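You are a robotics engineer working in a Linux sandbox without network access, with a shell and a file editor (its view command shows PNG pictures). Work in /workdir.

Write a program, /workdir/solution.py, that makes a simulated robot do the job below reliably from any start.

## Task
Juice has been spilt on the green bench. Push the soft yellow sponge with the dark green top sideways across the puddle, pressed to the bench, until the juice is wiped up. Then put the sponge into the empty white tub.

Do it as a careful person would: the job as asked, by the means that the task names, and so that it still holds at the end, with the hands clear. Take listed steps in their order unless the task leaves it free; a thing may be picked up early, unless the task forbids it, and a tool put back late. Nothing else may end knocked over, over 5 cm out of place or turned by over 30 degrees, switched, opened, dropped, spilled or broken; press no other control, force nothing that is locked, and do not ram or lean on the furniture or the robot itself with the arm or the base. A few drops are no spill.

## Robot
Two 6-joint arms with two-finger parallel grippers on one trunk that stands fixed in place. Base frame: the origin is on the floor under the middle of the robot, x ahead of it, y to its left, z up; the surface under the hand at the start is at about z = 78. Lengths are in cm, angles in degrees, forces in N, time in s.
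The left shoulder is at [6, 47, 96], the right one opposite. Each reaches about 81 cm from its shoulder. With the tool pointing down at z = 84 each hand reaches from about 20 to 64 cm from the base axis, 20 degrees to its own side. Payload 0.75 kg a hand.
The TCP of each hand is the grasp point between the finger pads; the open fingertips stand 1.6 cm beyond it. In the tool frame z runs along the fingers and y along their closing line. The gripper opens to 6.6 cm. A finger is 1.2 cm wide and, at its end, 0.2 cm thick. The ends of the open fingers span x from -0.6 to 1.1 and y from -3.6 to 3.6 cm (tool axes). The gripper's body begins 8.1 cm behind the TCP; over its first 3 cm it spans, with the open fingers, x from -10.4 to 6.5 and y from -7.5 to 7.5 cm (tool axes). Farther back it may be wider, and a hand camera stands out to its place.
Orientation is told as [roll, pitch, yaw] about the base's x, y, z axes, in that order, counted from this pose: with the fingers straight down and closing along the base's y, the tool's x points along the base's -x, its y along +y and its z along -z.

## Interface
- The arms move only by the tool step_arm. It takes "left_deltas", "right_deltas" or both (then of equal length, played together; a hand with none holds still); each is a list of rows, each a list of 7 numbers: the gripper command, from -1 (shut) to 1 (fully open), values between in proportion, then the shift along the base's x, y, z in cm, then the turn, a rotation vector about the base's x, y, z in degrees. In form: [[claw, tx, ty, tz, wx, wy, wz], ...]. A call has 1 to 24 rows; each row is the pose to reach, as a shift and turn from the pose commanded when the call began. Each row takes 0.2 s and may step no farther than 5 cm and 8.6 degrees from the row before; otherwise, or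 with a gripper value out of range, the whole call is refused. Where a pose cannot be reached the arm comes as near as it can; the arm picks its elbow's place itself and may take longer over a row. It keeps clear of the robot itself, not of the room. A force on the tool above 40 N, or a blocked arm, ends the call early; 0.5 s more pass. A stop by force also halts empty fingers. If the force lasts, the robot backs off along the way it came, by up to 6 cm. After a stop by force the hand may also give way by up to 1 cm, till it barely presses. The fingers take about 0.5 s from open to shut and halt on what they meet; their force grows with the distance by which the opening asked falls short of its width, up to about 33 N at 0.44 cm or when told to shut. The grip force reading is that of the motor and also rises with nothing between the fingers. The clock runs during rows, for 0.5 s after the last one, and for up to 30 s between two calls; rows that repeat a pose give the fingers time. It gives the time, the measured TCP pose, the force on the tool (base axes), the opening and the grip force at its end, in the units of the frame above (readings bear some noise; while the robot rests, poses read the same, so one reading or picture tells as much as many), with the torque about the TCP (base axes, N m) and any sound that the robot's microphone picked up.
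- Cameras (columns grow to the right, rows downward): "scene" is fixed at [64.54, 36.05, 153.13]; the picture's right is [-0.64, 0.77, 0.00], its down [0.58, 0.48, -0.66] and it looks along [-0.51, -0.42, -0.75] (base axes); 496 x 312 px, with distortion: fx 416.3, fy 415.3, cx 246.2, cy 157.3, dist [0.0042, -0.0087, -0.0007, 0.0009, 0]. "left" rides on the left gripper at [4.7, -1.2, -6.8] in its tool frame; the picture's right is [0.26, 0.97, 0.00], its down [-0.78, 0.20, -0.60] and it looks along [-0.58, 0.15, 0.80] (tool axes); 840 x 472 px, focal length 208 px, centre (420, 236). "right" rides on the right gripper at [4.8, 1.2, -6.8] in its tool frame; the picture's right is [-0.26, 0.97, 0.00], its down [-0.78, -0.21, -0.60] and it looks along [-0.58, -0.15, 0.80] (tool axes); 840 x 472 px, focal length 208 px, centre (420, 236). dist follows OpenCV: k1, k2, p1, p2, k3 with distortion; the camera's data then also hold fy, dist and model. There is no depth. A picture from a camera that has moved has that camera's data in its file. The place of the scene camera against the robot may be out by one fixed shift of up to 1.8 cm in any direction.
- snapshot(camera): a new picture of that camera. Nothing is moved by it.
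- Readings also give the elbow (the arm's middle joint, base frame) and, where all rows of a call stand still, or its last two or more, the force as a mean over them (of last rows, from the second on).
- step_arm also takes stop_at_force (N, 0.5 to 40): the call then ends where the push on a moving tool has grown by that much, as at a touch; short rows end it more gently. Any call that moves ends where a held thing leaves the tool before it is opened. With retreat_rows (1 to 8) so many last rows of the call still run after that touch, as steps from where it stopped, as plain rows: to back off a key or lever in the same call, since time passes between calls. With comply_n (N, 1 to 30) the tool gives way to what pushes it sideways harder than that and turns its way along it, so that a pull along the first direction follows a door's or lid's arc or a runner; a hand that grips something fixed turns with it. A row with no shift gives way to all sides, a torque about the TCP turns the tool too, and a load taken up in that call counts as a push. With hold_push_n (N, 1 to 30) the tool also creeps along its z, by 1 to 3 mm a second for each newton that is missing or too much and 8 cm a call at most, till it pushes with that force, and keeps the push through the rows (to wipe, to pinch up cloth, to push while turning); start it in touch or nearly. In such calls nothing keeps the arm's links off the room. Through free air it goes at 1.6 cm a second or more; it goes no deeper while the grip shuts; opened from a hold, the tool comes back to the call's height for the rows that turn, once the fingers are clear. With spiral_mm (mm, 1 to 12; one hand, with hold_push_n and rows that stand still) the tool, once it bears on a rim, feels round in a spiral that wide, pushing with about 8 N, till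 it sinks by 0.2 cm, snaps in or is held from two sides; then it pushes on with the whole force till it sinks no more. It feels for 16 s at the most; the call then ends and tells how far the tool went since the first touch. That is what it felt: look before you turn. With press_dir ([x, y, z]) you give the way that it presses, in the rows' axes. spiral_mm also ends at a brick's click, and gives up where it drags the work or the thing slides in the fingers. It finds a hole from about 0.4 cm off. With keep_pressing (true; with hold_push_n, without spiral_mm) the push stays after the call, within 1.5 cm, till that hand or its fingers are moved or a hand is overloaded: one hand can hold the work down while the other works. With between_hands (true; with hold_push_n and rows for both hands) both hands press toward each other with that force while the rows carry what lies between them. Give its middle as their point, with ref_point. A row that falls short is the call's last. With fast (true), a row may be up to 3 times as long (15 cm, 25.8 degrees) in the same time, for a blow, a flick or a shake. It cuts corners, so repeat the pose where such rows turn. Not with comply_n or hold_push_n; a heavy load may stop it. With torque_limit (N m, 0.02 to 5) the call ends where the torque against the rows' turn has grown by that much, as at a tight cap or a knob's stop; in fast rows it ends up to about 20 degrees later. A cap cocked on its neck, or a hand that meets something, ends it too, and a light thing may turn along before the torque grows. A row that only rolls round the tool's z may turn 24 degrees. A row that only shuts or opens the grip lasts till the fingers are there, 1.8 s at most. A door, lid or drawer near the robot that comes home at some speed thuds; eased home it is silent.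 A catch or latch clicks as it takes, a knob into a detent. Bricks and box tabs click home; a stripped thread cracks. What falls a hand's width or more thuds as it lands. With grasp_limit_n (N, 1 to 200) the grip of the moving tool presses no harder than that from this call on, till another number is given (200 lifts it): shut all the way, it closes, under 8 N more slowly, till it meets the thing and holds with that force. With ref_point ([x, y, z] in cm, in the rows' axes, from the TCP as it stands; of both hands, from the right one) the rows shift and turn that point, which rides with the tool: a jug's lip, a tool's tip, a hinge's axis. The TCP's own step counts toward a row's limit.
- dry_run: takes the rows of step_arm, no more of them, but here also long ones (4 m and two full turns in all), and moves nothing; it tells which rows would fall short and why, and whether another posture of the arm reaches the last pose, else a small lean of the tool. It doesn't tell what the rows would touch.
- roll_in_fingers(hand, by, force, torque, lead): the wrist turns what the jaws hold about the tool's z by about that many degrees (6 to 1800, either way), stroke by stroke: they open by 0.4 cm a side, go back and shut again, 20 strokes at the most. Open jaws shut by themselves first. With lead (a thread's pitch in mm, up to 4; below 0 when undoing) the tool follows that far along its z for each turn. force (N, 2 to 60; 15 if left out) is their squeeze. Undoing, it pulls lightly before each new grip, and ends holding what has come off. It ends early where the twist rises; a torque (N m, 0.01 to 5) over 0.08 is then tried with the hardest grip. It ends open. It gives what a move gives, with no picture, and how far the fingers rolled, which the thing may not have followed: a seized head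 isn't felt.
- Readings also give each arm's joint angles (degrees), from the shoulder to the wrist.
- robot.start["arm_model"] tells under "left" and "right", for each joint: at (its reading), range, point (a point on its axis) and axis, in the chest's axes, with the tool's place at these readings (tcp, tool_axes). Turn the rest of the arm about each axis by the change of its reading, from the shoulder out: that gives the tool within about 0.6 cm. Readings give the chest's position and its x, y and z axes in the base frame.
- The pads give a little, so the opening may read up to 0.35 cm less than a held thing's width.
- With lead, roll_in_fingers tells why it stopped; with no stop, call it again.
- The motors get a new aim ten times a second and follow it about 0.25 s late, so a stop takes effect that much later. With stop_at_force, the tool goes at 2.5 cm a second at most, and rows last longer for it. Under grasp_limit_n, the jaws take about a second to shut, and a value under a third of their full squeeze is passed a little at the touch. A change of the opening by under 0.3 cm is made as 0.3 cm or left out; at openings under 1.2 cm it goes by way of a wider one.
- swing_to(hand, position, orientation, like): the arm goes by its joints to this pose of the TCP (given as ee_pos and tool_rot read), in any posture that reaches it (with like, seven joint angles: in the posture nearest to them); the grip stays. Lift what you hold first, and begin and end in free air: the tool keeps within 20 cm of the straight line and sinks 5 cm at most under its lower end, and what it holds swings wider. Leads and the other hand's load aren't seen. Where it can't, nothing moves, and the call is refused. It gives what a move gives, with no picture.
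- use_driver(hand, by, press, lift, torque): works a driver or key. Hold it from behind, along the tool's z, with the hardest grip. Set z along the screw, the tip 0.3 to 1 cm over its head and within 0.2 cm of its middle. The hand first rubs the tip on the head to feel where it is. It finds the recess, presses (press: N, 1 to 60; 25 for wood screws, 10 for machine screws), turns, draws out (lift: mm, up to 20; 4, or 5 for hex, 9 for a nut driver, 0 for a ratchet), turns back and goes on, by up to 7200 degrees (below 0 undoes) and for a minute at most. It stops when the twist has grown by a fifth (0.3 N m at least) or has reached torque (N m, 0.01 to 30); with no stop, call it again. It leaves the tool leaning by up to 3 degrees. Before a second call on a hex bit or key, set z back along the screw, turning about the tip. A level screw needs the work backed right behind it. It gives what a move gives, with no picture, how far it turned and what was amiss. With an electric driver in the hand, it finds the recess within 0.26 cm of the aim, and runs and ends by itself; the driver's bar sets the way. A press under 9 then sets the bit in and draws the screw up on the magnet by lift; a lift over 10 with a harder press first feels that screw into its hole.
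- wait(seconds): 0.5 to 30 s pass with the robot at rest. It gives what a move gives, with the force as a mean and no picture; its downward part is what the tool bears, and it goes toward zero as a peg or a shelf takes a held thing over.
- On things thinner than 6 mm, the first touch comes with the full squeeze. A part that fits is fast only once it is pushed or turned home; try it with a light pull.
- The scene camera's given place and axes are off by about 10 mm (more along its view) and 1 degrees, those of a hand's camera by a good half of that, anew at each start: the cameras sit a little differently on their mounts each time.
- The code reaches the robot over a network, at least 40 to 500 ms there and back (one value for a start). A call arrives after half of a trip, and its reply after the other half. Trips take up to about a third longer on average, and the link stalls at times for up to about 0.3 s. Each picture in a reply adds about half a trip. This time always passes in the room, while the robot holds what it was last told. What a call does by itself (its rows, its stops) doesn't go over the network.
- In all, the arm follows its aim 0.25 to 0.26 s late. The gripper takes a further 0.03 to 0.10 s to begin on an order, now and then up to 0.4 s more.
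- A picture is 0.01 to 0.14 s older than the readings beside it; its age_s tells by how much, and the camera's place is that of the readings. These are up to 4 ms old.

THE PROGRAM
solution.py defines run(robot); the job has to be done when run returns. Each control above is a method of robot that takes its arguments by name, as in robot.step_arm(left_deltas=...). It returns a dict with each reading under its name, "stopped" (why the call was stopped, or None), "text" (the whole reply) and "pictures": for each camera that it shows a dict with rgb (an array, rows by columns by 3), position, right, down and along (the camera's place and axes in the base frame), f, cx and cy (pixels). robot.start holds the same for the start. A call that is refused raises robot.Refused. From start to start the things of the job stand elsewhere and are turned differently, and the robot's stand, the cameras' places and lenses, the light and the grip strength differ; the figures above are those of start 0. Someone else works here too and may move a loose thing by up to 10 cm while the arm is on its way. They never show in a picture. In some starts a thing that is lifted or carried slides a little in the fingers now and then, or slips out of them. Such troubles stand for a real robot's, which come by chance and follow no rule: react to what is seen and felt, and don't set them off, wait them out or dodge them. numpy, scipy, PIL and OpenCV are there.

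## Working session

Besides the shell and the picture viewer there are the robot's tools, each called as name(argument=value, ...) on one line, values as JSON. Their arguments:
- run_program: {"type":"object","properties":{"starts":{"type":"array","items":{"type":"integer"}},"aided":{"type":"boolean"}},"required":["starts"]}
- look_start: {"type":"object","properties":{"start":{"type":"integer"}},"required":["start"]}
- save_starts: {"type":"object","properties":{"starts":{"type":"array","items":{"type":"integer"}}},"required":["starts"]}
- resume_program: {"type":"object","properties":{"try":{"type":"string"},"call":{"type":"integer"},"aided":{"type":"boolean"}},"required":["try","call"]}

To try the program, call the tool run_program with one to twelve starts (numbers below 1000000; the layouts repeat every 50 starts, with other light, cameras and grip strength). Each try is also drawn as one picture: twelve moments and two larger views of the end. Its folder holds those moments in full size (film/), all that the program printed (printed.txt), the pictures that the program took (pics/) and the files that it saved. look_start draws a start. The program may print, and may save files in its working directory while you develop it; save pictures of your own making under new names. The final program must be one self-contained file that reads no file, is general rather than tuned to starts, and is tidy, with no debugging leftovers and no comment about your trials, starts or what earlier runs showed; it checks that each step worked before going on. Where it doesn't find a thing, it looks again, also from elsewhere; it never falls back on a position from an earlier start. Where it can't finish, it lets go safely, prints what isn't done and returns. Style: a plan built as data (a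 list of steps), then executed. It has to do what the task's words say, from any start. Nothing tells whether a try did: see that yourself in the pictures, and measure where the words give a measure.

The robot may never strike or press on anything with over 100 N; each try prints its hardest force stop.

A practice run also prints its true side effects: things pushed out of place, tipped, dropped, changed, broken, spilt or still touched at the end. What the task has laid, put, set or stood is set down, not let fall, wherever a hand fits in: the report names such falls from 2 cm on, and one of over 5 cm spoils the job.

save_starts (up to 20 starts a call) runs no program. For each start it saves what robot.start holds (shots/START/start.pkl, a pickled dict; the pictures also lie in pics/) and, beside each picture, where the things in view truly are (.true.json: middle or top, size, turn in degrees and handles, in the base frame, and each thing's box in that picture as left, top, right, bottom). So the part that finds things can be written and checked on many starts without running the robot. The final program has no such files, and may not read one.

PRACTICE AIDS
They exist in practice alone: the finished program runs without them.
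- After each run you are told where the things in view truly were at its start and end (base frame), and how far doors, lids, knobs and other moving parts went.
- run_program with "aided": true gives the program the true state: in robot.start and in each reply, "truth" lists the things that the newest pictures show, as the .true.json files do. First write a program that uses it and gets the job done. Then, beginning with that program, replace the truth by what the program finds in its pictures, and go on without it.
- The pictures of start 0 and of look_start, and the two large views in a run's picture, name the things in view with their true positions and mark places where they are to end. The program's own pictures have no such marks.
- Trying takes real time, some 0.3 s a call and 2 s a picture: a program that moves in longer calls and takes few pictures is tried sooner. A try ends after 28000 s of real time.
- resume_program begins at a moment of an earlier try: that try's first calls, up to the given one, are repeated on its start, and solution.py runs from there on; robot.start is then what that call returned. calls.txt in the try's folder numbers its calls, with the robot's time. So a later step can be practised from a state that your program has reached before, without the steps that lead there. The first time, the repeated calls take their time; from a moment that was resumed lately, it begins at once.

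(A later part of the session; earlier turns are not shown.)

```bash
cd /workdir && ls -la . src dev runs && cat src/a_see.py
```

```text
.:
total 36
drwxr-xr-x  8 agent agent 4096 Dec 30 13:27 .
drwxr-xr-x 22 root  root  4096 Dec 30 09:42 ..
drwxr-xr-x  2 agent agent 4096 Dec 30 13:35 dev
drwxr-xr-x  2 agent agent 4096 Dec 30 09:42 pics
drwxr-xr-x 12 agent agent 4096 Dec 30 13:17 runs
drwxr-xr-x 22 agent agent 4096 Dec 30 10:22 shots
-rw-r--r--  1 agent agent 3202 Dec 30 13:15 solution.py
drwxr-xr-x  2 agent agent 4096 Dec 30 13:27 src
drwxr-xr-x  3 agent agent 4096 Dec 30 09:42 start0

dev:
total 202188
drwxr-xr-x 2 agent agent      4096 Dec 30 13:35 .
drwxr-xr-x 8 agent agent      4096 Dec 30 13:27 ..
-rw-r--r-- 1 agent agent      1033 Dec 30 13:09 col.py
-rw-r--r-- 1 agent agent       815 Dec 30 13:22 dims.py
-rw-r--r-- 1 agent agent      1057 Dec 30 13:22 dims2.py
-rw-r--r-- 1 agent agent      1296 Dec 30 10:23 err.py
-rw-r--r-- 1 agent agent 203294953 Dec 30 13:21 fits.pkl
-rw-r--r-- 1 agent agent      1682 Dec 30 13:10 kin.py
-rw-r--r-- 1 agent agent      1030 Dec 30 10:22 lst.py
-rw-r--r-- 1 agent agent   1360607 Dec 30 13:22 m0.png
-rw-r--r-- 1 agent agent   2315424 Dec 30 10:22 m1.png
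-rw-r--r-- 1 agent agent       706 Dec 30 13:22 pud.py
-rw-r--r-- 1 agent agent      1944 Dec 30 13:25 pud2.py
-rw-r--r-- 1 agent agent       826 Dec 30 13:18 sheet.py
-rw-r--r-- 1 agent agent      1313 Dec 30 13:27 tsee.py
-rw-r--r-- 1 agent agent      1154 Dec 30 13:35 tsee2.py
-rw-r--r-- 1 agent agent      2715 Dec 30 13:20 vis0.py
-rw-r--r-- 1 agent agent      3939 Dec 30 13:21 vis1.py

runs:
total 48
drwxr-xr-x 12 agent agent 4096 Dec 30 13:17 .
drwxr-xr-x  8 agent agent 4096 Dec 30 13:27 ..
drwxr-xr-x  4 agent agent 4096 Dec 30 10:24 002_start0
drwxr-xr-x  4 agent agent 4096 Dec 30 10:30 003_start0
drwxr-xr-x  4 agent agent 4096 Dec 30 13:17 004_start1
drwxr-xr-x  4 agent agent 4096 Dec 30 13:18 004_start12
drwxr-xr-x  4 agent agent 4096 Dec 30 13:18 004_start13
drwxr-xr-x  4 agent agent 4096 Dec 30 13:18 004_start18
drwxr-xr-x  4 agent agent 4096 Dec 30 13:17 004_start2
drwxr-xr-x  4 agent agent 4096 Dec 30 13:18 004_start5
drwxr-xr-x  4 agent agent 4096 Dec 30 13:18 004_start7
drwxr-xr-x  4 agent agent 4096 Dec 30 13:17 004_start9

src:
total 32
drwxr-xr-x 2 agent agent  4096 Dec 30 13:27 .
drwxr-xr-x 8 agent agent  4096 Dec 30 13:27 ..
-rw-r--r-- 1 agent agent 14060 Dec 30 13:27 a_see.py
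-rw-r--r-- 1 agent agent  7101 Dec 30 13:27 b_move.py
"""Wipe the spilt juice up with the sponge, then put the sponge into the white tub.

The right hand takes the sponge, wipes, and sets it down where both arms reach.
The left hand takes it from there to the tub. Lengths are in cm, angles in degrees.
"""
from dataclasses import dataclass

import cv2
import numpy as np
from scipy.ndimage import distance_transform_edt, map_coordinates
from scipy.optimize import least_squares
from scipy.spatial.transform import Rotation

BENCH_Z = 78.0
CELL = 0.5                      # raster over the part of the bench that the arms can work on
GRID = np.stack(np.meshgrid(np.arange(12, 72, CELL), np.arange(-56, 56, CELL), indexing="ij"), -1)

FINGER_TIP = 1.6                # how far the fingertips stand beyond the TCP
FULL_OPENING = 6.6
TOOL_DOWN = np.diag([-1.0, 1.0, -1.0])


class Trouble(Exception):
    """A step did not work."""


# ---------------------------------------------------------------- geometry

def unit(vector):
    return vector / np.linalg.norm(vector)


def heading(yaw):
    return np.array([np.cos(np.radians(yaw)), np.sin(np.radians(yaw))])


def bearing(vector):
    return np.degrees(np.arctan2(vector[1], vector[0]))


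def wrap(angle, period=360.0):
    return (angle + period / 2) % period - period / 2


def turn(rotation_vector):
    return Rotation.from_rotvec(rotation_vector, degrees=True).as_matrix()


def turn_between(first, second):
    return Rotation.from_matrix(second @ first.T).as_rotvec(degrees=True)


def make_pose(xy, z, yaw, lean=0.0, roll=0.0):
    """A hand pose. Lean tips the fingers toward the yaw's heading, roll about that heading."""
    return np.array([xy[0], xy[1], z, yaw, lean, roll], float)


def at_height(pose, z):
    return make_pose(pose[:2], z, *pose[3:])


def tool_axes(pose):
    return Rotation.from_euler("ZXY", [pose[3], pose[5], -pose[4]], degrees=True).as_matrix() @ TOOL_DOWN


def cell_values(raster, points):
    """The values of a raster on GRID at bench points."""
    index = (np.asarray(points) - GRID[0, 0]) / CELL
    return map_coordinates(raster, [index[..., 0], index[..., 1]], order=1)


@dataclass(frozen=True)
class Shape:
    """A thing whose outline from above is a rounded rectangle."""
    name: str
    length: float
    width: float
    corner: float
    top: float                  # height of the outline over the bench
    skirt: float                # how far the outline's colour reaches down the sides

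    def distance(self, points, xy, yaw):
        """Signed distance of points from the outline, below 0 inside."""
        axes = np.array([heading(yaw), heading(yaw + 90)])
        over = np.abs((points - xy) @ axes.T) - [self.length / 2 - self.corner, self.width / 2 - self.corner]
        return np.linalg.norm(over.clip(0), axis=-1) + over.max(-1).clip(None, 0) - self.corner


SPONGE = Shape("sponge", 9.4, 6.4, 0.8, 3.2, 0.6)
TUB = Shape("white tub", 16.6, 12.55, 2.6, 5.45, 0.6)


@dataclass
class Sighting:
    """Where a thing was seen, and what its outline tells about the hand that saw it."""
    xy: np.ndarray
    yaw: float
    coverage: float             # share of the outline that was seen
    tilt: np.ndarray
    rise: float

    def agrees(self, other, distance, angle):
        return np.linalg.norm(self.xy - other.xy) < distance and abs(wrap(self.yaw - other.yaw, 180)) < angle


# ---------------------------------------------------------------- seeing

def grow(mask, pixels):
    return cv2.dilate(np.uint8(mask), np.ones((2 * pixels + 1,) * 2, np.uint8)) > 0


def without_specks(mask):
    return cv2.morphologyEx(np.uint8(mask), cv2.MORPH_OPEN, np.ones((3, 3), np.uint8)) > 0


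def contours(mask):
    return [c[:, 0] for c in cv2.findContours(np.uint8(mask), cv2.RETR_EXTERNAL, cv2.CHAIN_APPROX_NONE)[0]]


class View:
    """One picture, sorted into colours that are judged against the bench's own."""

    def __init__(self, picture, hand=None):
        self.hand = hand
        self.focal = np.array([picture["f"], picture.get("fy", picture["f"])])
        self.centre = np.array([picture["cx"], picture["cy"]])
        self.position = np.array(picture["position"], float)
        self.axes = np.array([picture["right"], picture["down"], picture["along"]]).T
        if hand:
            self.tcp, self.tool = hand.read_tool()
        smooth = cv2.GaussianBlur(np.float32(picture["rgb"]) / 255, (0, 0), 0.8)
        hue, self.saturation, self.value = cv2.split(cv2.cvtColor(smooth, cv2.COLOR_RGB2HSV))
        teal = (hue > 150) & (hue < 185) & (self.saturation > 0.4) & (self.value > 0.15)
        bench_hue, bench_value = (np.median(hue[teal]), np.median(self.value[teal])) if teal.any() else (169, 0.4)
        light = self.value / bench_value
        coloured = self.saturation * light > 0.12
        self.robot = ~coloured & (light < 1.1)
        self.black = ~coloured & (light < 0.62)
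        self.bench = coloured & (hue > bench_hue - 19) & (hue < bench_hue + 14) & (light < 1.9)
        self.green = without_specks(coloured & (hue > bench_hue - 54) & (hue <= bench_hue - 19))
        self.yellow = coloured & (hue >= 43) & (hue < 75) & (self.saturation > 0.3)
        self.orange = (hue > 15) & (hue < 43) & (self.saturation > 0.25) & (light > 0.6)
        self.white = (self.saturation < 0.27) & (light > 1.2) & ~self.bench

    def camera(self, tilt=None, rise=None):
        """The camera's true place and axes, given the errors of the hand that carries it."""
        if not self.hand:
            return self.position, self.axes
        error = self.hand.error(self.tcp, tilt)
        arm = self.position + self.tool @ self.hand.mount - self.tcp
        return self.tcp + [0, 0, self.hand.rise if rise is None else rise] + error @ arm, error @ self.axes

    def on_plane(self, pixels, height, tilt=None, rise=None):
        """Where the pixels' rays meet the plane at this height over the bench, and how far off."""
        position, axes = self.camera(tilt, rise)
        rays = np.c_[(pixels - self.centre) / self.focal, np.ones(len(pixels))] @ axes.T
        depth = (BENCH_Z + height - position[2]) / np.minimum(rays[:, 2], -1e-3)
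        return position[:2] + depth[:, None] * rays[:, :2], depth

    def from_above(self, mask, height=0.0):
        """A mask redrawn on GRID, as if all of it lay at this height over the bench."""
        position, axes = self.camera()
        local = (np.dstack([GRID, np.full(GRID.shape[:2], BENCH_Z + height)]) - position) @ axes
        pixels = np.float32(self.centre + self.focal * local[..., :2] / np.maximum(local[..., 2:], 1e-3))
        pixels[local[..., 2] < 1] = -9
        return cv2.remap(np.float32(mask), pixels.clip(-9, 9999), None, cv2.INTER_LINEAR)

    def find(self, shape):
        """The sponge or the tub: matched roughly from above, then fitted to its edge."""
        if shape is SPONGE:
            body, beside = self.green, self.bench | self.yellow | self.white
        else:
            body, beside = self.white, self.bench
        evidence = self.from_above(body, shape.top) - self.from_above(beside & ~body, shape.top)
        rough = self.match(evidence, shape)
        if rough is None:
            return None
        usable = grow(without_specks(beside & ~body), 3) & ~grow(without_specks(self.black), 3)
        usable[:2] = usable[-2:] = usable[:, :2] = usable[:, -2:] = False
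        edge = np.concatenate(contours(body))
        return self.fit(edge[usable[edge[:, 1], edge[:, 0]]], shape, *rough)

    @staticmethod
    def match(evidence, shape):
        """The place and yaw at which the evidence is for the thing inside its outline, against it around."""
        span = int(np.hypot(shape.length, shape.width) / 2 / CELL) + 4
        offsets = CELL * (np.indices((2 * span + 1,) * 2).transpose(1, 2, 0) - span)
        best, rough = 0.2, None
        for yaw in range(0, 180, 9):
            distance = shape.distance(offsets, np.zeros(2), yaw)
            inside, around = distance < -0.2, (distance > 0.4) & (distance < 2.0)
            scores = []
            for zone, sign in ((inside, 1), (around, -1)):
                vote = sign * evidence
                scores.append(cv2.filter2D(np.where(vote > 0, vote, 2 * vote), -1, np.float32(zone / zone.sum()),
                                           borderType=cv2.BORDER_CONSTANT))
            score = np.minimum((scores[0] + scores[1]) / 2, 2 * np.minimum(*scores))
            if score.max() > best:
                best, rough = score.max(), (GRID.reshape(-1, 2)[score.argmax()], float(yaw))
        return rough

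    def fit(self, edge, shape, xy, yaw):
        """Fit the outline to edge pixels; its known size also tells the hand's tilt and height."""
        known = np.r_[self.hand.tilt, self.hand.rise] if self.hand else np.zeros(3)
        doubt = self.hand.doubt if self.hand else np.ones(3)

        def misses(guess, pixels):
            layers = []
            for height in (shape.top, shape.top - shape.skirt):
                points, depth = self.on_plane(pixels, height, guess[3:5], guess[5])
                layers.append(shape.distance(points, guess[:2], guess[2]) * self.focal[0] / depth)
            return np.minimum(*layers) + 0.5

        def cost(guess, pixels, scale):
            miss = misses(guess, pixels)
            tempered = np.sign(miss) * scale * np.sqrt(np.log1p((miss / scale) ** 2))
            return np.r_[tempered * np.sqrt(60 / len(pixels)), (guess[3:] - known) / doubt]

        guess = np.r_[xy, yaw, known]
        for gate, scale in ((1.5, 4.0), (0.6, 1.2)):
            points, _ = self.on_plane(edge, shape.top, guess[3:5], guess[5])
            near = edge[np.abs(shape.distance(points, guess[:2], guess[2])) < gate]
            if len(near) < 25:
                return None
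            guess = least_squares(cost, guess, args=(near[::1 + len(near) // 250], scale), max_nfev=25).x
        points, _ = self.on_plane(near[np.abs(misses(guess, near)) < 2], shape.top, guess[3:5], guess[5])
        coverage = len(np.unique(bearing((points - guess[:2]).T) // 10)) / 36
        if coverage < 0.33:
            return None
        return Sighting(guess[:2], guess[2], coverage, guess[3:5], guess[5])

    def juice(self):
        """Outlines on the bench of the orange patches, largest first, each with whether it is evenly lit."""
        patches = []
        for contour in contours(cv2.morphologyEx(np.uint8(self.orange), cv2.MORPH_CLOSE, np.ones((5, 5), np.uint8))):
            outline, _ = self.on_plane(contour, 0.1)
            if len(contour) < 6 or (outline < GRID[0, 0]).any() or (outline > GRID[-1, -1]).any():
                continue
            filled = cv2.fillPoly(np.zeros(self.orange.shape, np.uint8), [contour], 1)
            core = (cv2.erode(filled, np.ones((3, 3), np.uint8)) > 0) & (self.saturation > 0.4)
            low, middle, high = np.percentile(self.value[core], [10, 50, 90]) if core.any() else (0, 1, 1)
            hidden = grow(filled, 3) & self.black
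            whole = not hidden.any() and not (filled[[0, -1]].any() or filled[:, [0, -1]].any())
            patches.append(Patch(outline, cv2.contourArea(np.float32(outline)), high - low < 0.27 * middle, whole))
        return sorted(patches, key=lambda patch: -patch.area)

    def puddle(self):
        return next((patch for patch in self.juice() if patch.smooth and patch.area > 5), None)

    def mount_shift(self):
        """How far the camera sits from its given place, told by the open fingertips, or None."""
        corners = np.array([[0.6, side * FULL_OPENING / 2, FINGER_TIP] for side in (-1, 1)])

        def project(points, shift):
            local = ((np.asarray(points) - shift) @ self.tool.T + self.tcp - self.position) @ self.axes
            return self.centre + self.focal * local[:, :2] / local[:, 2:]

        seen = []
        for corner in corners:
            rim = [0.3, 0.7 * np.sign(corner[1]), -1]
            tip, on_end, on_rim = project([corner, corner - [1, 0, 0], corner + rim], np.zeros(3))
            end, rim = unit(on_end - tip), unit(on_rim - tip)
            window = cv2.circle(np.zeros(self.black.shape, np.uint8), tuple(int(c) for c in tip), 60, 1, -1)
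            blobs = contours(without_specks(window & self.black))
            if not blobs:
                return None
            finger = max(blobs, key=cv2.contourArea)
            tip = finger[np.argmin(finger @ (end + rim))]
            lines = [self.dark_edge(tip, end, -rim, np.arange(2, 12)), self.dark_edge(tip, rim, -end, np.arange(4, 26))]
            seen.append(np.linalg.lstsq(*map(np.array, zip(*lines)), rcond=None)[0])
        result = least_squares(lambda shift: (project(corners, shift) - seen).ravel(), np.zeros(3))
        return result.x if np.abs(result.fun).max() < 2 and np.abs(result.x).max() < 2 else None

    def dark_edge(self, start, along, outward, steps):
        """The line (normal, offset) at which a finger's edge gives way to the lighter background."""
        across = np.arange(-6, 6.1, 0.5)
        for _ in range(2):
            normal = np.array([-along[1], along[0]])
            normal *= np.sign(normal @ outward)
            samples = start + steps[:, None, None] * along + across[None, :, None] * normal
            rising = np.diff(map_coordinates(self.value, [samples[..., 1], samples[..., 0]], order=1))
            weight = (rising - 0.6 * rising.max(1, keepdims=True)).clip(0) + 1e-9
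            offsets = weight @ (across[1:] - 0.25) / weight.sum(1)
            slope, offset = np.polyfit(steps, offsets, 1) if len(steps) > 15 else (0, np.median(offsets))
            start, along = start + offset * normal, unit(along + slope * normal)
        return normal, normal @ start


@dataclass
class Patch:
    """An orange patch on the bench."""
    outline: np.ndarray
    area: float
    smooth: bool                # evenly lit, as a liquid is and wood is not
    whole: bool                 # not cut by the picture's border or a finger

    @property
    def xy(self):
        return (self.outline.min(0) + self.outline.max(0)) / 2
```

```bash
cd /workdir && cat src/b_move.py && cat solution.py && cat dev/vis0.py dev/sheet.py dev/tsee.py
```

```text
# ---------------------------------------------------------------- moving

JOINTS = [0, 1, 3, 4, 5, 6]     # the readings' third joint is fixed
SLACK = np.array([0.15, 0.8, 0.45, 0.3, 0.3, 0.2])   # how far friction keeps each joint behind its aim
WRIST_LENGTH = 20.0
WRIST_REACH = 58.0              # from the shoulder, with the elbow still bent
MOST_ROWS = 20


class Hand:
    """One arm. It is sent to true poses; what it has learnt about its own errors is taken off."""

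    def __init__(self, robot, side, readings):
        self.robot, self.side, self.readings = robot, side, readings
        model, chest = robot.start["arm_model"][side], np.array(robot.start["chest position"])
        self.model_angles = np.array(model["at"])[JOINTS]
        self.model_points = np.array(model["point"])[JOINTS] + chest
        self.model_axes = np.array(model["axis"])[JOINTS]
        self.model_tool = np.array(model["tcp"]) + chest, np.array(model["tool_axes"]).T
        self.shoulder = self.model_points[1]
        self.opening = FULL_OPENING
        self.drag = np.zeros(6)                 # the side, -1 to 1, on which each joint's slack is taken up
        self.mount, self.mount_shifts = np.zeros(3), []
        self.tilt, self.rise = np.zeros(2), 0.0
        self.doubt = np.array([4.0, 4.0, 0.6])  # of tilt and rise

    def read(self, name):
        return self.readings[f"{self.side}_{name}"]

    def read_tool(self):
        axes = Rotation.from_euler("xyz", self.read("tool_rot"), degrees=True).as_matrix() @ TOOL_DOWN
        return np.array(self.read("ee_pos")), axes

    def azimuth(self, point):
        return bearing(point[:2] - self.shoulder[:2])

    def error(self, point, tilt=None):
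        """The turn from the read to the true tool. It goes round with the arm."""
        tilt, azimuth = self.tilt if tilt is None else tilt, self.azimuth(point)
        return turn(np.r_[tilt[0] * heading(azimuth) + tilt[1] * heading(azimuth + 90), 0])

    @property
    def pose(self):
        tcp, axes = self.read_tool()
        yaw, roll, pitch = Rotation.from_matrix(self.error(tcp) @ axes @ TOOL_DOWN).as_euler("ZXY", degrees=True)
        return make_pose(tcp, tcp[2] + self.rise, self.azimuth(tcp) + wrap(yaw - self.azimuth(tcp)), -pitch, roll)

    def reaches(self, pose, spare=0.0):
        wrist = pose[:3] - WRIST_LENGTH * tool_axes(pose)[:, 2]
        return (np.linalg.norm(wrist - self.shoulder) < WRIST_REACH - spare
                and abs(pose[3] - self.azimuth(pose)) < 150)

    def view(self, picture=None):
        view = View(picture or self.robot.snapshot(camera=self.side)["pictures"][self.side], self)
        if self.opening == FULL_OPENING and len(self.mount_shifts) < 5:
            shift = view.mount_shift()
            if shift is not None:
                self.mount_shifts.append(shift)
                self.mount = np.median(self.mount_shifts, 0)
        return view

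    def learn(self, sighting):
        """Take over the tilt and height errors from a thing whose outline was well seen."""
        if sighting.coverage > 0.7:
            self.tilt, self.rise = sighting.tilt, sighting.rise
            self.doubt = np.array([1.5, 1.5, 0.4])

    def kinematics(self, angles):
        """The tool's place and axes at these joint angles, and its Jacobian per degree."""
        axes, origin, joints = np.eye(3), np.zeros(3), []
        for point, axis, change in zip(self.model_points, self.model_axes, angles - self.model_angles):
            joints.append((axes @ point + origin, axes @ axis))
            turned = axes @ turn(axis * change)
            axes, origin = turned, origin + (axes - turned) @ point
        tcp = axes @ self.model_tool[0] + origin
        points, directions = map(np.array, zip(*joints))
        return tcp, axes @ self.model_tool[1], np.c_[np.radians(np.cross(directions, tcp - points)), directions].T

    def joints_for(self, tcp, axes, angles):
        weight = np.array([1, 1, 1, 0.35, 0.35, 0.35])
        for _ in range(4):
            at, at_axes, jacobian = self.kinematics(angles)
            weighted, miss = weight[:, None] * jacobian, weight * np.r_[tcp - at, turn_between(at_axes, axes)]
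            angles = angles + np.linalg.solve(weighted.T @ weighted + 1e-3 * np.eye(6), weighted.T @ miss)
        return angles, jacobian

    def follow(self, waypoints, step=3.0, **options):
        """Go through the poses. In free air, each row leads the joints by their slack."""
        poses = [self.pose]
        for goal in waypoints:
            change = goal - poses[-1]
            count = max(1, int(np.ceil(max(np.linalg.norm(change[:3]) / step, np.linalg.norm(change[3:]) / 7))))
            poses += list(np.linspace(poses[-1], goal, count + 1)[1:])
        angles, aims = np.array(self.read("joint angles"))[JOINTS], []
        for pose in poses:
            tcp, axes = pose[:3] - [0, 0, self.rise], self.error(pose).T @ tool_axes(pose)
            reached, jacobian = self.joints_for(tcp, axes, angles)
            if aims and "hold_push_n" not in options:
                self.drag += (np.sign(reached - angles) - self.drag) * np.minimum(1, np.abs(reached - angles) / 0.3)
            angles, lead = reached, jacobian @ (SLACK * self.drag)
            aim = tcp + lead[:3], turn(lead[3:]) @ axes
            if aims:
                shift, swing = aim[0] - aims[-1][0], turn_between(aims[-1][1], aim[1])
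                if np.linalg.norm(shift) > 4.9 or np.linalg.norm(swing) > 8.5:
                    aims.append((aim[0] - shift / 2, turn(-swing / 2) @ aim[1]))
            aims.append(aim)
        for first in range(0, len(aims) - 1, MOST_ROWS):
            tcp, axes = aims[first]
            self.send([np.r_[aim[0] - tcp, turn_between(axes, aim[1])] for aim in aims[first + 1:first + 1 + MOST_ROWS]],
                      **options)

    def go(self, pose, tolerance=1.5, step=3.0, via=()):
        self.follow([*via, pose], step)
        for _ in range(2):
            if np.linalg.norm(self.pose[:3] - pose[:3]) > tolerance:
                self.follow([pose], step)
        if np.linalg.norm(self.pose[:3] - pose[:3]) > tolerance + 1.5:
            raise Trouble(f"the {self.side} hand did not get where it was sent")

    def set_opening(self, opening):
        """Open or shut gradually: the sponge is soft, so the opening sets the squeeze."""
        openings = np.linspace(self.opening, opening, 4)[1:]
        self.opening = opening
        self.send([np.zeros(6)] * 3, openings)

    def send(self, moves, openings=None, **options):
        openings = [self.opening] * len(moves) if openings is None else openings
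        rows = [[float(2 * opening / FULL_OPENING - 1), *map(float, move)] for opening, move in zip(openings, moves)]
        try:
            reply = self.robot.step_arm(**{f"{self.side}_deltas": rows}, **options)
        except self.robot.Refused as refusal:
            raise Trouble(f"a move was refused ({refusal})") from refusal
        self.readings.update(reply)
        if reply["stopped"]:
            raise Trouble(f"a move was stopped ({reply['stopped']})")


import numpy as np, pickle
from scipy.spatial.transform import Rotation as Ro
LOG=[]
D=np.diag([-1.,1,-1]); J=[0,1,3,4,5,6]
def tool(rpy): return Ro.from_euler('xyz',rpy,degrees=True).as_matrix()@D
def att(yaw,lean=0): return tool([0,-lean,yaw])
class Arm:
    def __init__(s,robot,side):
        s.r=robot; s.side=side; s.last=st=robot.start; s.claw=1.0
        m=st['arm_model'][side]; s.at=np.array(m['at'])[J]; s.pt=np.array(m['point'])[J]+st['chest position']; s.ax=np.array(m['axis'])[J]
        s.tcp=np.array(m['tcp'])+st['chest position']; s.R0=np.array(m['tool_axes']).T
        s.cp,s.cR=s.pos,s.R
    def fk(s,q):
        p,R=s.tcp,s.R0
        for k in range(5,-1,-1):
            T=Ro.from_rotvec(s.ax[k]*np.radians(q[k]-s.at[k])).as_matrix(); p=s.pt[k]+T@(p-s.pt[k]); R=T@R
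        return p,R
    def ik(s,p,R,q0):
        from scipy.optimize import least_squares
        def f(q):
            a,B=s.fk(q); return np.r_[a-p,20*Ro.from_matrix(B@R.T).as_rotvec()]
        return least_squares(f,q0).x
    @property
    def pos(s): return np.array(s.last[s.side+'_ee_pos'])
    @property
    def R(s): return tool(s.last[s.side+'_tool_rot'])
    @property
    def q(s): return np.array(s.last[s.side+'_joint angles'])[J]
    def cmd(s,p,R,tag='',step=4,hold=0):
        d=np.array(p)-s.cp; w=np.degrees(Ro.from_matrix(R@s.cR.T).as_rotvec())
        n=int(max(1,np.ceil(np.linalg.norm(d)/step),np.ceil(np.linalg.norm(w)/8.3)))
        rows=[[s.claw,*map(float,d*min(k,n)/n),*map(float,w*min(k,n)/n)] for k in range(1,n+1+hold)]
        s.last=s.r.step_arm(**{s.side+'_deltas':rows}); s.cp,s.cR=np.array(p,float),R
        LOG.append((tag,{s.side:rows},{},s.last))
        t=[l for l in s.last['text'].split('\n') if 'reach' in l]
        if t or s.last['stopped']: print(tag,t,s.last['stopped'])
    def snap(s,c,tag=''):
        r=s.r.snapshot(camera=c); LOG.append((tag,None,None,r)); return r
def run(robot):
    LOG.append(('start',None,None,robot.start))
    try:
        a=Arm(robot,'right'); b=Arm(robot,'left')
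        T={t['name']:t for t in robot.start['truth']}
        sp=T['sponge']; c=np.array(sp['corners'])[:,:2]
        e=max([c[1]-c[0],c[2]-c[1]],key=np.linalg.norm); yaw=(np.degrees(np.arctan2(e[1],e[0]))+55)%180-55
        x,y,_=sp['centre']; tub=T['spare tub']; tx,ty,_=tub['centre']; tyaw=(tub['yaw']+135)%180-135
        a.cmd([40,-13,100],att(45),'over'); a.snap('right','over')
        a.cmd([x,y,93],att(yaw,20),'hi'); a.snap('right','hi')
        a.cmd([x,y,85.5],att(yaw,20),'lo'); a.snap('right','lo')
        q=a.ik(a.cp,a.cR,a.q); sg=np.array([1,-1,-1,1,1,1])
        for dq in (1.5,1.0,.5,0,-.5,-1,-1.5,-1,-.5,0):
            a.cmd(*a.fk(q+dq*sg*[1,1,1,1.5,1.5,1.5]+np.array([0,-1.5,0,0,0,0])),'j%.1f'%dq)
        a.cmd(a.cp,a.cR,'hold',hold=9)
        a.cmd([x,y,93],att(yaw,20),'hi2'); a.snap('right','hi2')
        a.cmd([34,-22,100],att(30),'park')
        b.cmd([tx,ty,100],att(tyaw),'tubhi'); b.snap('left','tubhi')
        b.cmd([tx,ty,89],att(tyaw),'tublo'); b.snap('left','tublo')
        b.cmd([tx,ty,100],att(tyaw),'up')
        b.cmd([32,-1,95],att(-45),'relay'); b.snap('left','relay')
    finally:
        pickle.dump(LOG,open('log.pkl','wb'))
import numpy as np, cv2, pickle, sys
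from scipy.spatial.transform import Rotation as Ro
from scipy.optimize import least_squares
D=np.diag([-1.,1,-1])
def tool(rpy): return Ro.from_euler('xyz',rpy,degrees=True).as_matrix()@D
def load(path):
    L=pickle.load(open(path,'rb')); last=L[0][3]; out=[]
    for t,rows,kw,x in L:
        if 'right_ee_pos' in x: last=x
        for c,p in x.get('pictures',{}).items(): out.append((t,c,p,last,x.get('truth')))
    return out
class View:
    def __init__(s,p,st=None,side=None):
        s.rgb=p['rgb']; s.f=p['f']; s.c=np.array([p['cx'],p['cy']]); s.C=np.array(p['position']); s.R=np.array([p['right'],p['down'],p['along']]).T
        s.tcp=np.array(st[side+'_ee_pos']); s.T=tool(st[side+'_tool_rot'])
        s.hsv=cv2.cvtColor(cv2.GaussianBlur(np.float32(s.rgb)/255,(0,0),0.8),cv2.COLOR_RGB2HSV)
        h,sa,v=cv2.split(s.hsv); b=(h>150)&(h<185)&(sa>.4); s.bh=np.median(h[b]); s.bv=np.median(v[b])
        s.dark=(v<0.62*s.bv)&(sa*v<0.055)
    def proj(s,X,dm=np.zeros(3)):
        d=(np.atleast_2d(X)@s.T.T+s.tcp-s.C-s.T@dm)@s.R
        return s.c+s.f*d[:,:2]/d[:,2:]
def tips(v):
    out=[]
    for sg in (-1,1):
        tip=np.array([.6,3.3*sg,1.6]); P=v.proj([tip,tip+[-1,0,0],tip+[.3,.65*sg,-1]])
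        a=P[1]-P[0]; b=P[2]-P[0]; d=-(a/np.linalg.norm(a)+b/np.linalg.norm(b)); d/=np.linalg.norm(d)
        m=np.zeros(v.dark.shape,np.uint8); cv2.circle(m,tuple(int(k) for k in P[0]),60,1,-1)
        n,l,st,ce=cv2.connectedComponentsWithStats(cv2.morphologyEx(m&v.dark,cv2.MORPH_OPEN,np.ones((2,2),np.uint8)))
        k=1+np.argmax(st[1:,4]); yx=np.argwhere(l==k)[:,::-1]; sc=yx@d
        out.append(yx[sc>sc.max()-1].mean(0)+d*1.0)
    return np.array(out)
def mount(v):
    t=tips(v); X=np.array([[.6,-3.3,1.6],[.6,3.3,1.6]])
    r=least_squares(lambda dm:(v.proj(X,dm)-t).ravel(),np.zeros(3)); return r.x,np.abs(r.fun).max(),t
if __name__=='__main__':
    np.set_printoptions(suppress=True,linewidth=200,precision=2); crops=[]
    for s in (1,2,5,7,9,12,13,18):
        for side in ('right','left'):
            line=f'{s} {side[0]} '; first=True
            for t,c,p,st,tr in load(f'runs/004_start{s}/log.pkl'):
                if c!=side: continue
                v=View(p,st,c); dm,e,tp=mount(v); line+=f'{dm} {e:.1f} '
                if t in('lo','relay'):
                    for q in tp:
                        u,w=np.int32(q); cr=cv2.resize(v.rgb[w-20:w+30,u-25:u+25],None,fx=4,fy=4,interpolation=cv2.INTER_CUBIC)
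                        cv2.circle(cr,(int((q[0]-u+25.5)*4),int((q[1]-w+20.5)*4)),2,(255,0,0),-1); crops.append(cr)
            print(line)
    cv2.imwrite('dev/m0.png',np.vstack([np.hstack(crops[k:k+8]) for k in range(0,32,8)])[...,::-1])
import pickle,cv2,numpy as np,sys
def pics(path):
    L=pickle.load(open(path,'rb')); out=[]
    for t,rows,kw,x in L[1:]:
        if rows is None:
            for c,p in x['pictures'].items(): out.append((t,c,p,x))
    return out
def sheet(ims,cols,out='dev/m0.png',scale=0.5):
    ims=[cv2.resize(i,(int(840*scale),int(472*scale)),interpolation=cv2.INTER_AREA) for i in ims]
    while len(ims)%cols: ims.append(np.zeros_like(ims[0]))
    cv2.imwrite(out,np.vstack([np.hstack(ims[k:k+cols]) for k in range(0,len(ims),cols)])[...,::-1])
if __name__=='__main__':
    ims=[]
    for s in (2,9,12,18):
        for t,c,p,x in pics(f'runs/004_start{s}/log.pkl'):
            if t in('hi2',): continue
            im=p['rgb'].copy(); cv2.putText(im,f'{s} {t}',(5,460),0,1.2,(255,255,0),2); ims.append(im)
    sheet(ims,4,scale=.45)
import sys,pickle,json,time,glob,numpy as np
exec(open('src/a_see.py').read()+open('src/b_move.py').read())
np.set_printoptions(suppress=True,linewidth=200,precision=1)
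class R: pass
def truth(T,shape):
    if shape is TUB: o=T['spare tub']; return np.array(o['centre'][:2]),o['yaw']
    o=T['sponge']; cc=np.array(o['corners'])[:,:2]; e=max([cc[1]-cc[0]+cc[2]-cc[3],cc[2]-cc[1]+cc[3]-cc[0]],key=np.linalg.norm); return np.array(o['centre'][:2]),bearing(e)
def rep(v,T):
    o=''
    for sh in (SPONGE,TUB):
        s=v.find(sh); xy,yaw=truth(T,sh)
        o+=' %-18s'%('-' if s is None else '%.1f/%.0f c%.1f%s'%(np.linalg.norm(s.xy-xy),wrap(s.yaw-yaw,180),s.coverage,'!!' if np.linalg.norm(s.xy-xy)>5 else ''))
    p=v.puddle(); return o+('%-14s'%('-' if p is None else '%.0f,%.0f %s'%(*p.xy,'w' if p.whole else '')))
if __name__=='__main__':
  t0=time.time()
  for i in range(20):
    r=R(); r.start=d=pickle.load(open(f'shots/{i}/start.pkl','rb')); T={}
    for c in d['pictures']: T.update({t['name']:t for t in json.load(open(f'shots/{i}/pics/000_{c}.true.json'))['things']})
    H={s:Hand(r,s,d) for s in('left','right')}
    print('%2d'%i,'|'.join(rep(v,T) for v in (View(d['pictures']['scene']),H['right'].view(d['pictures']['right']),H['left'].view(d['pictures']['left']))))
  print((time.time()-t0)/60)
```

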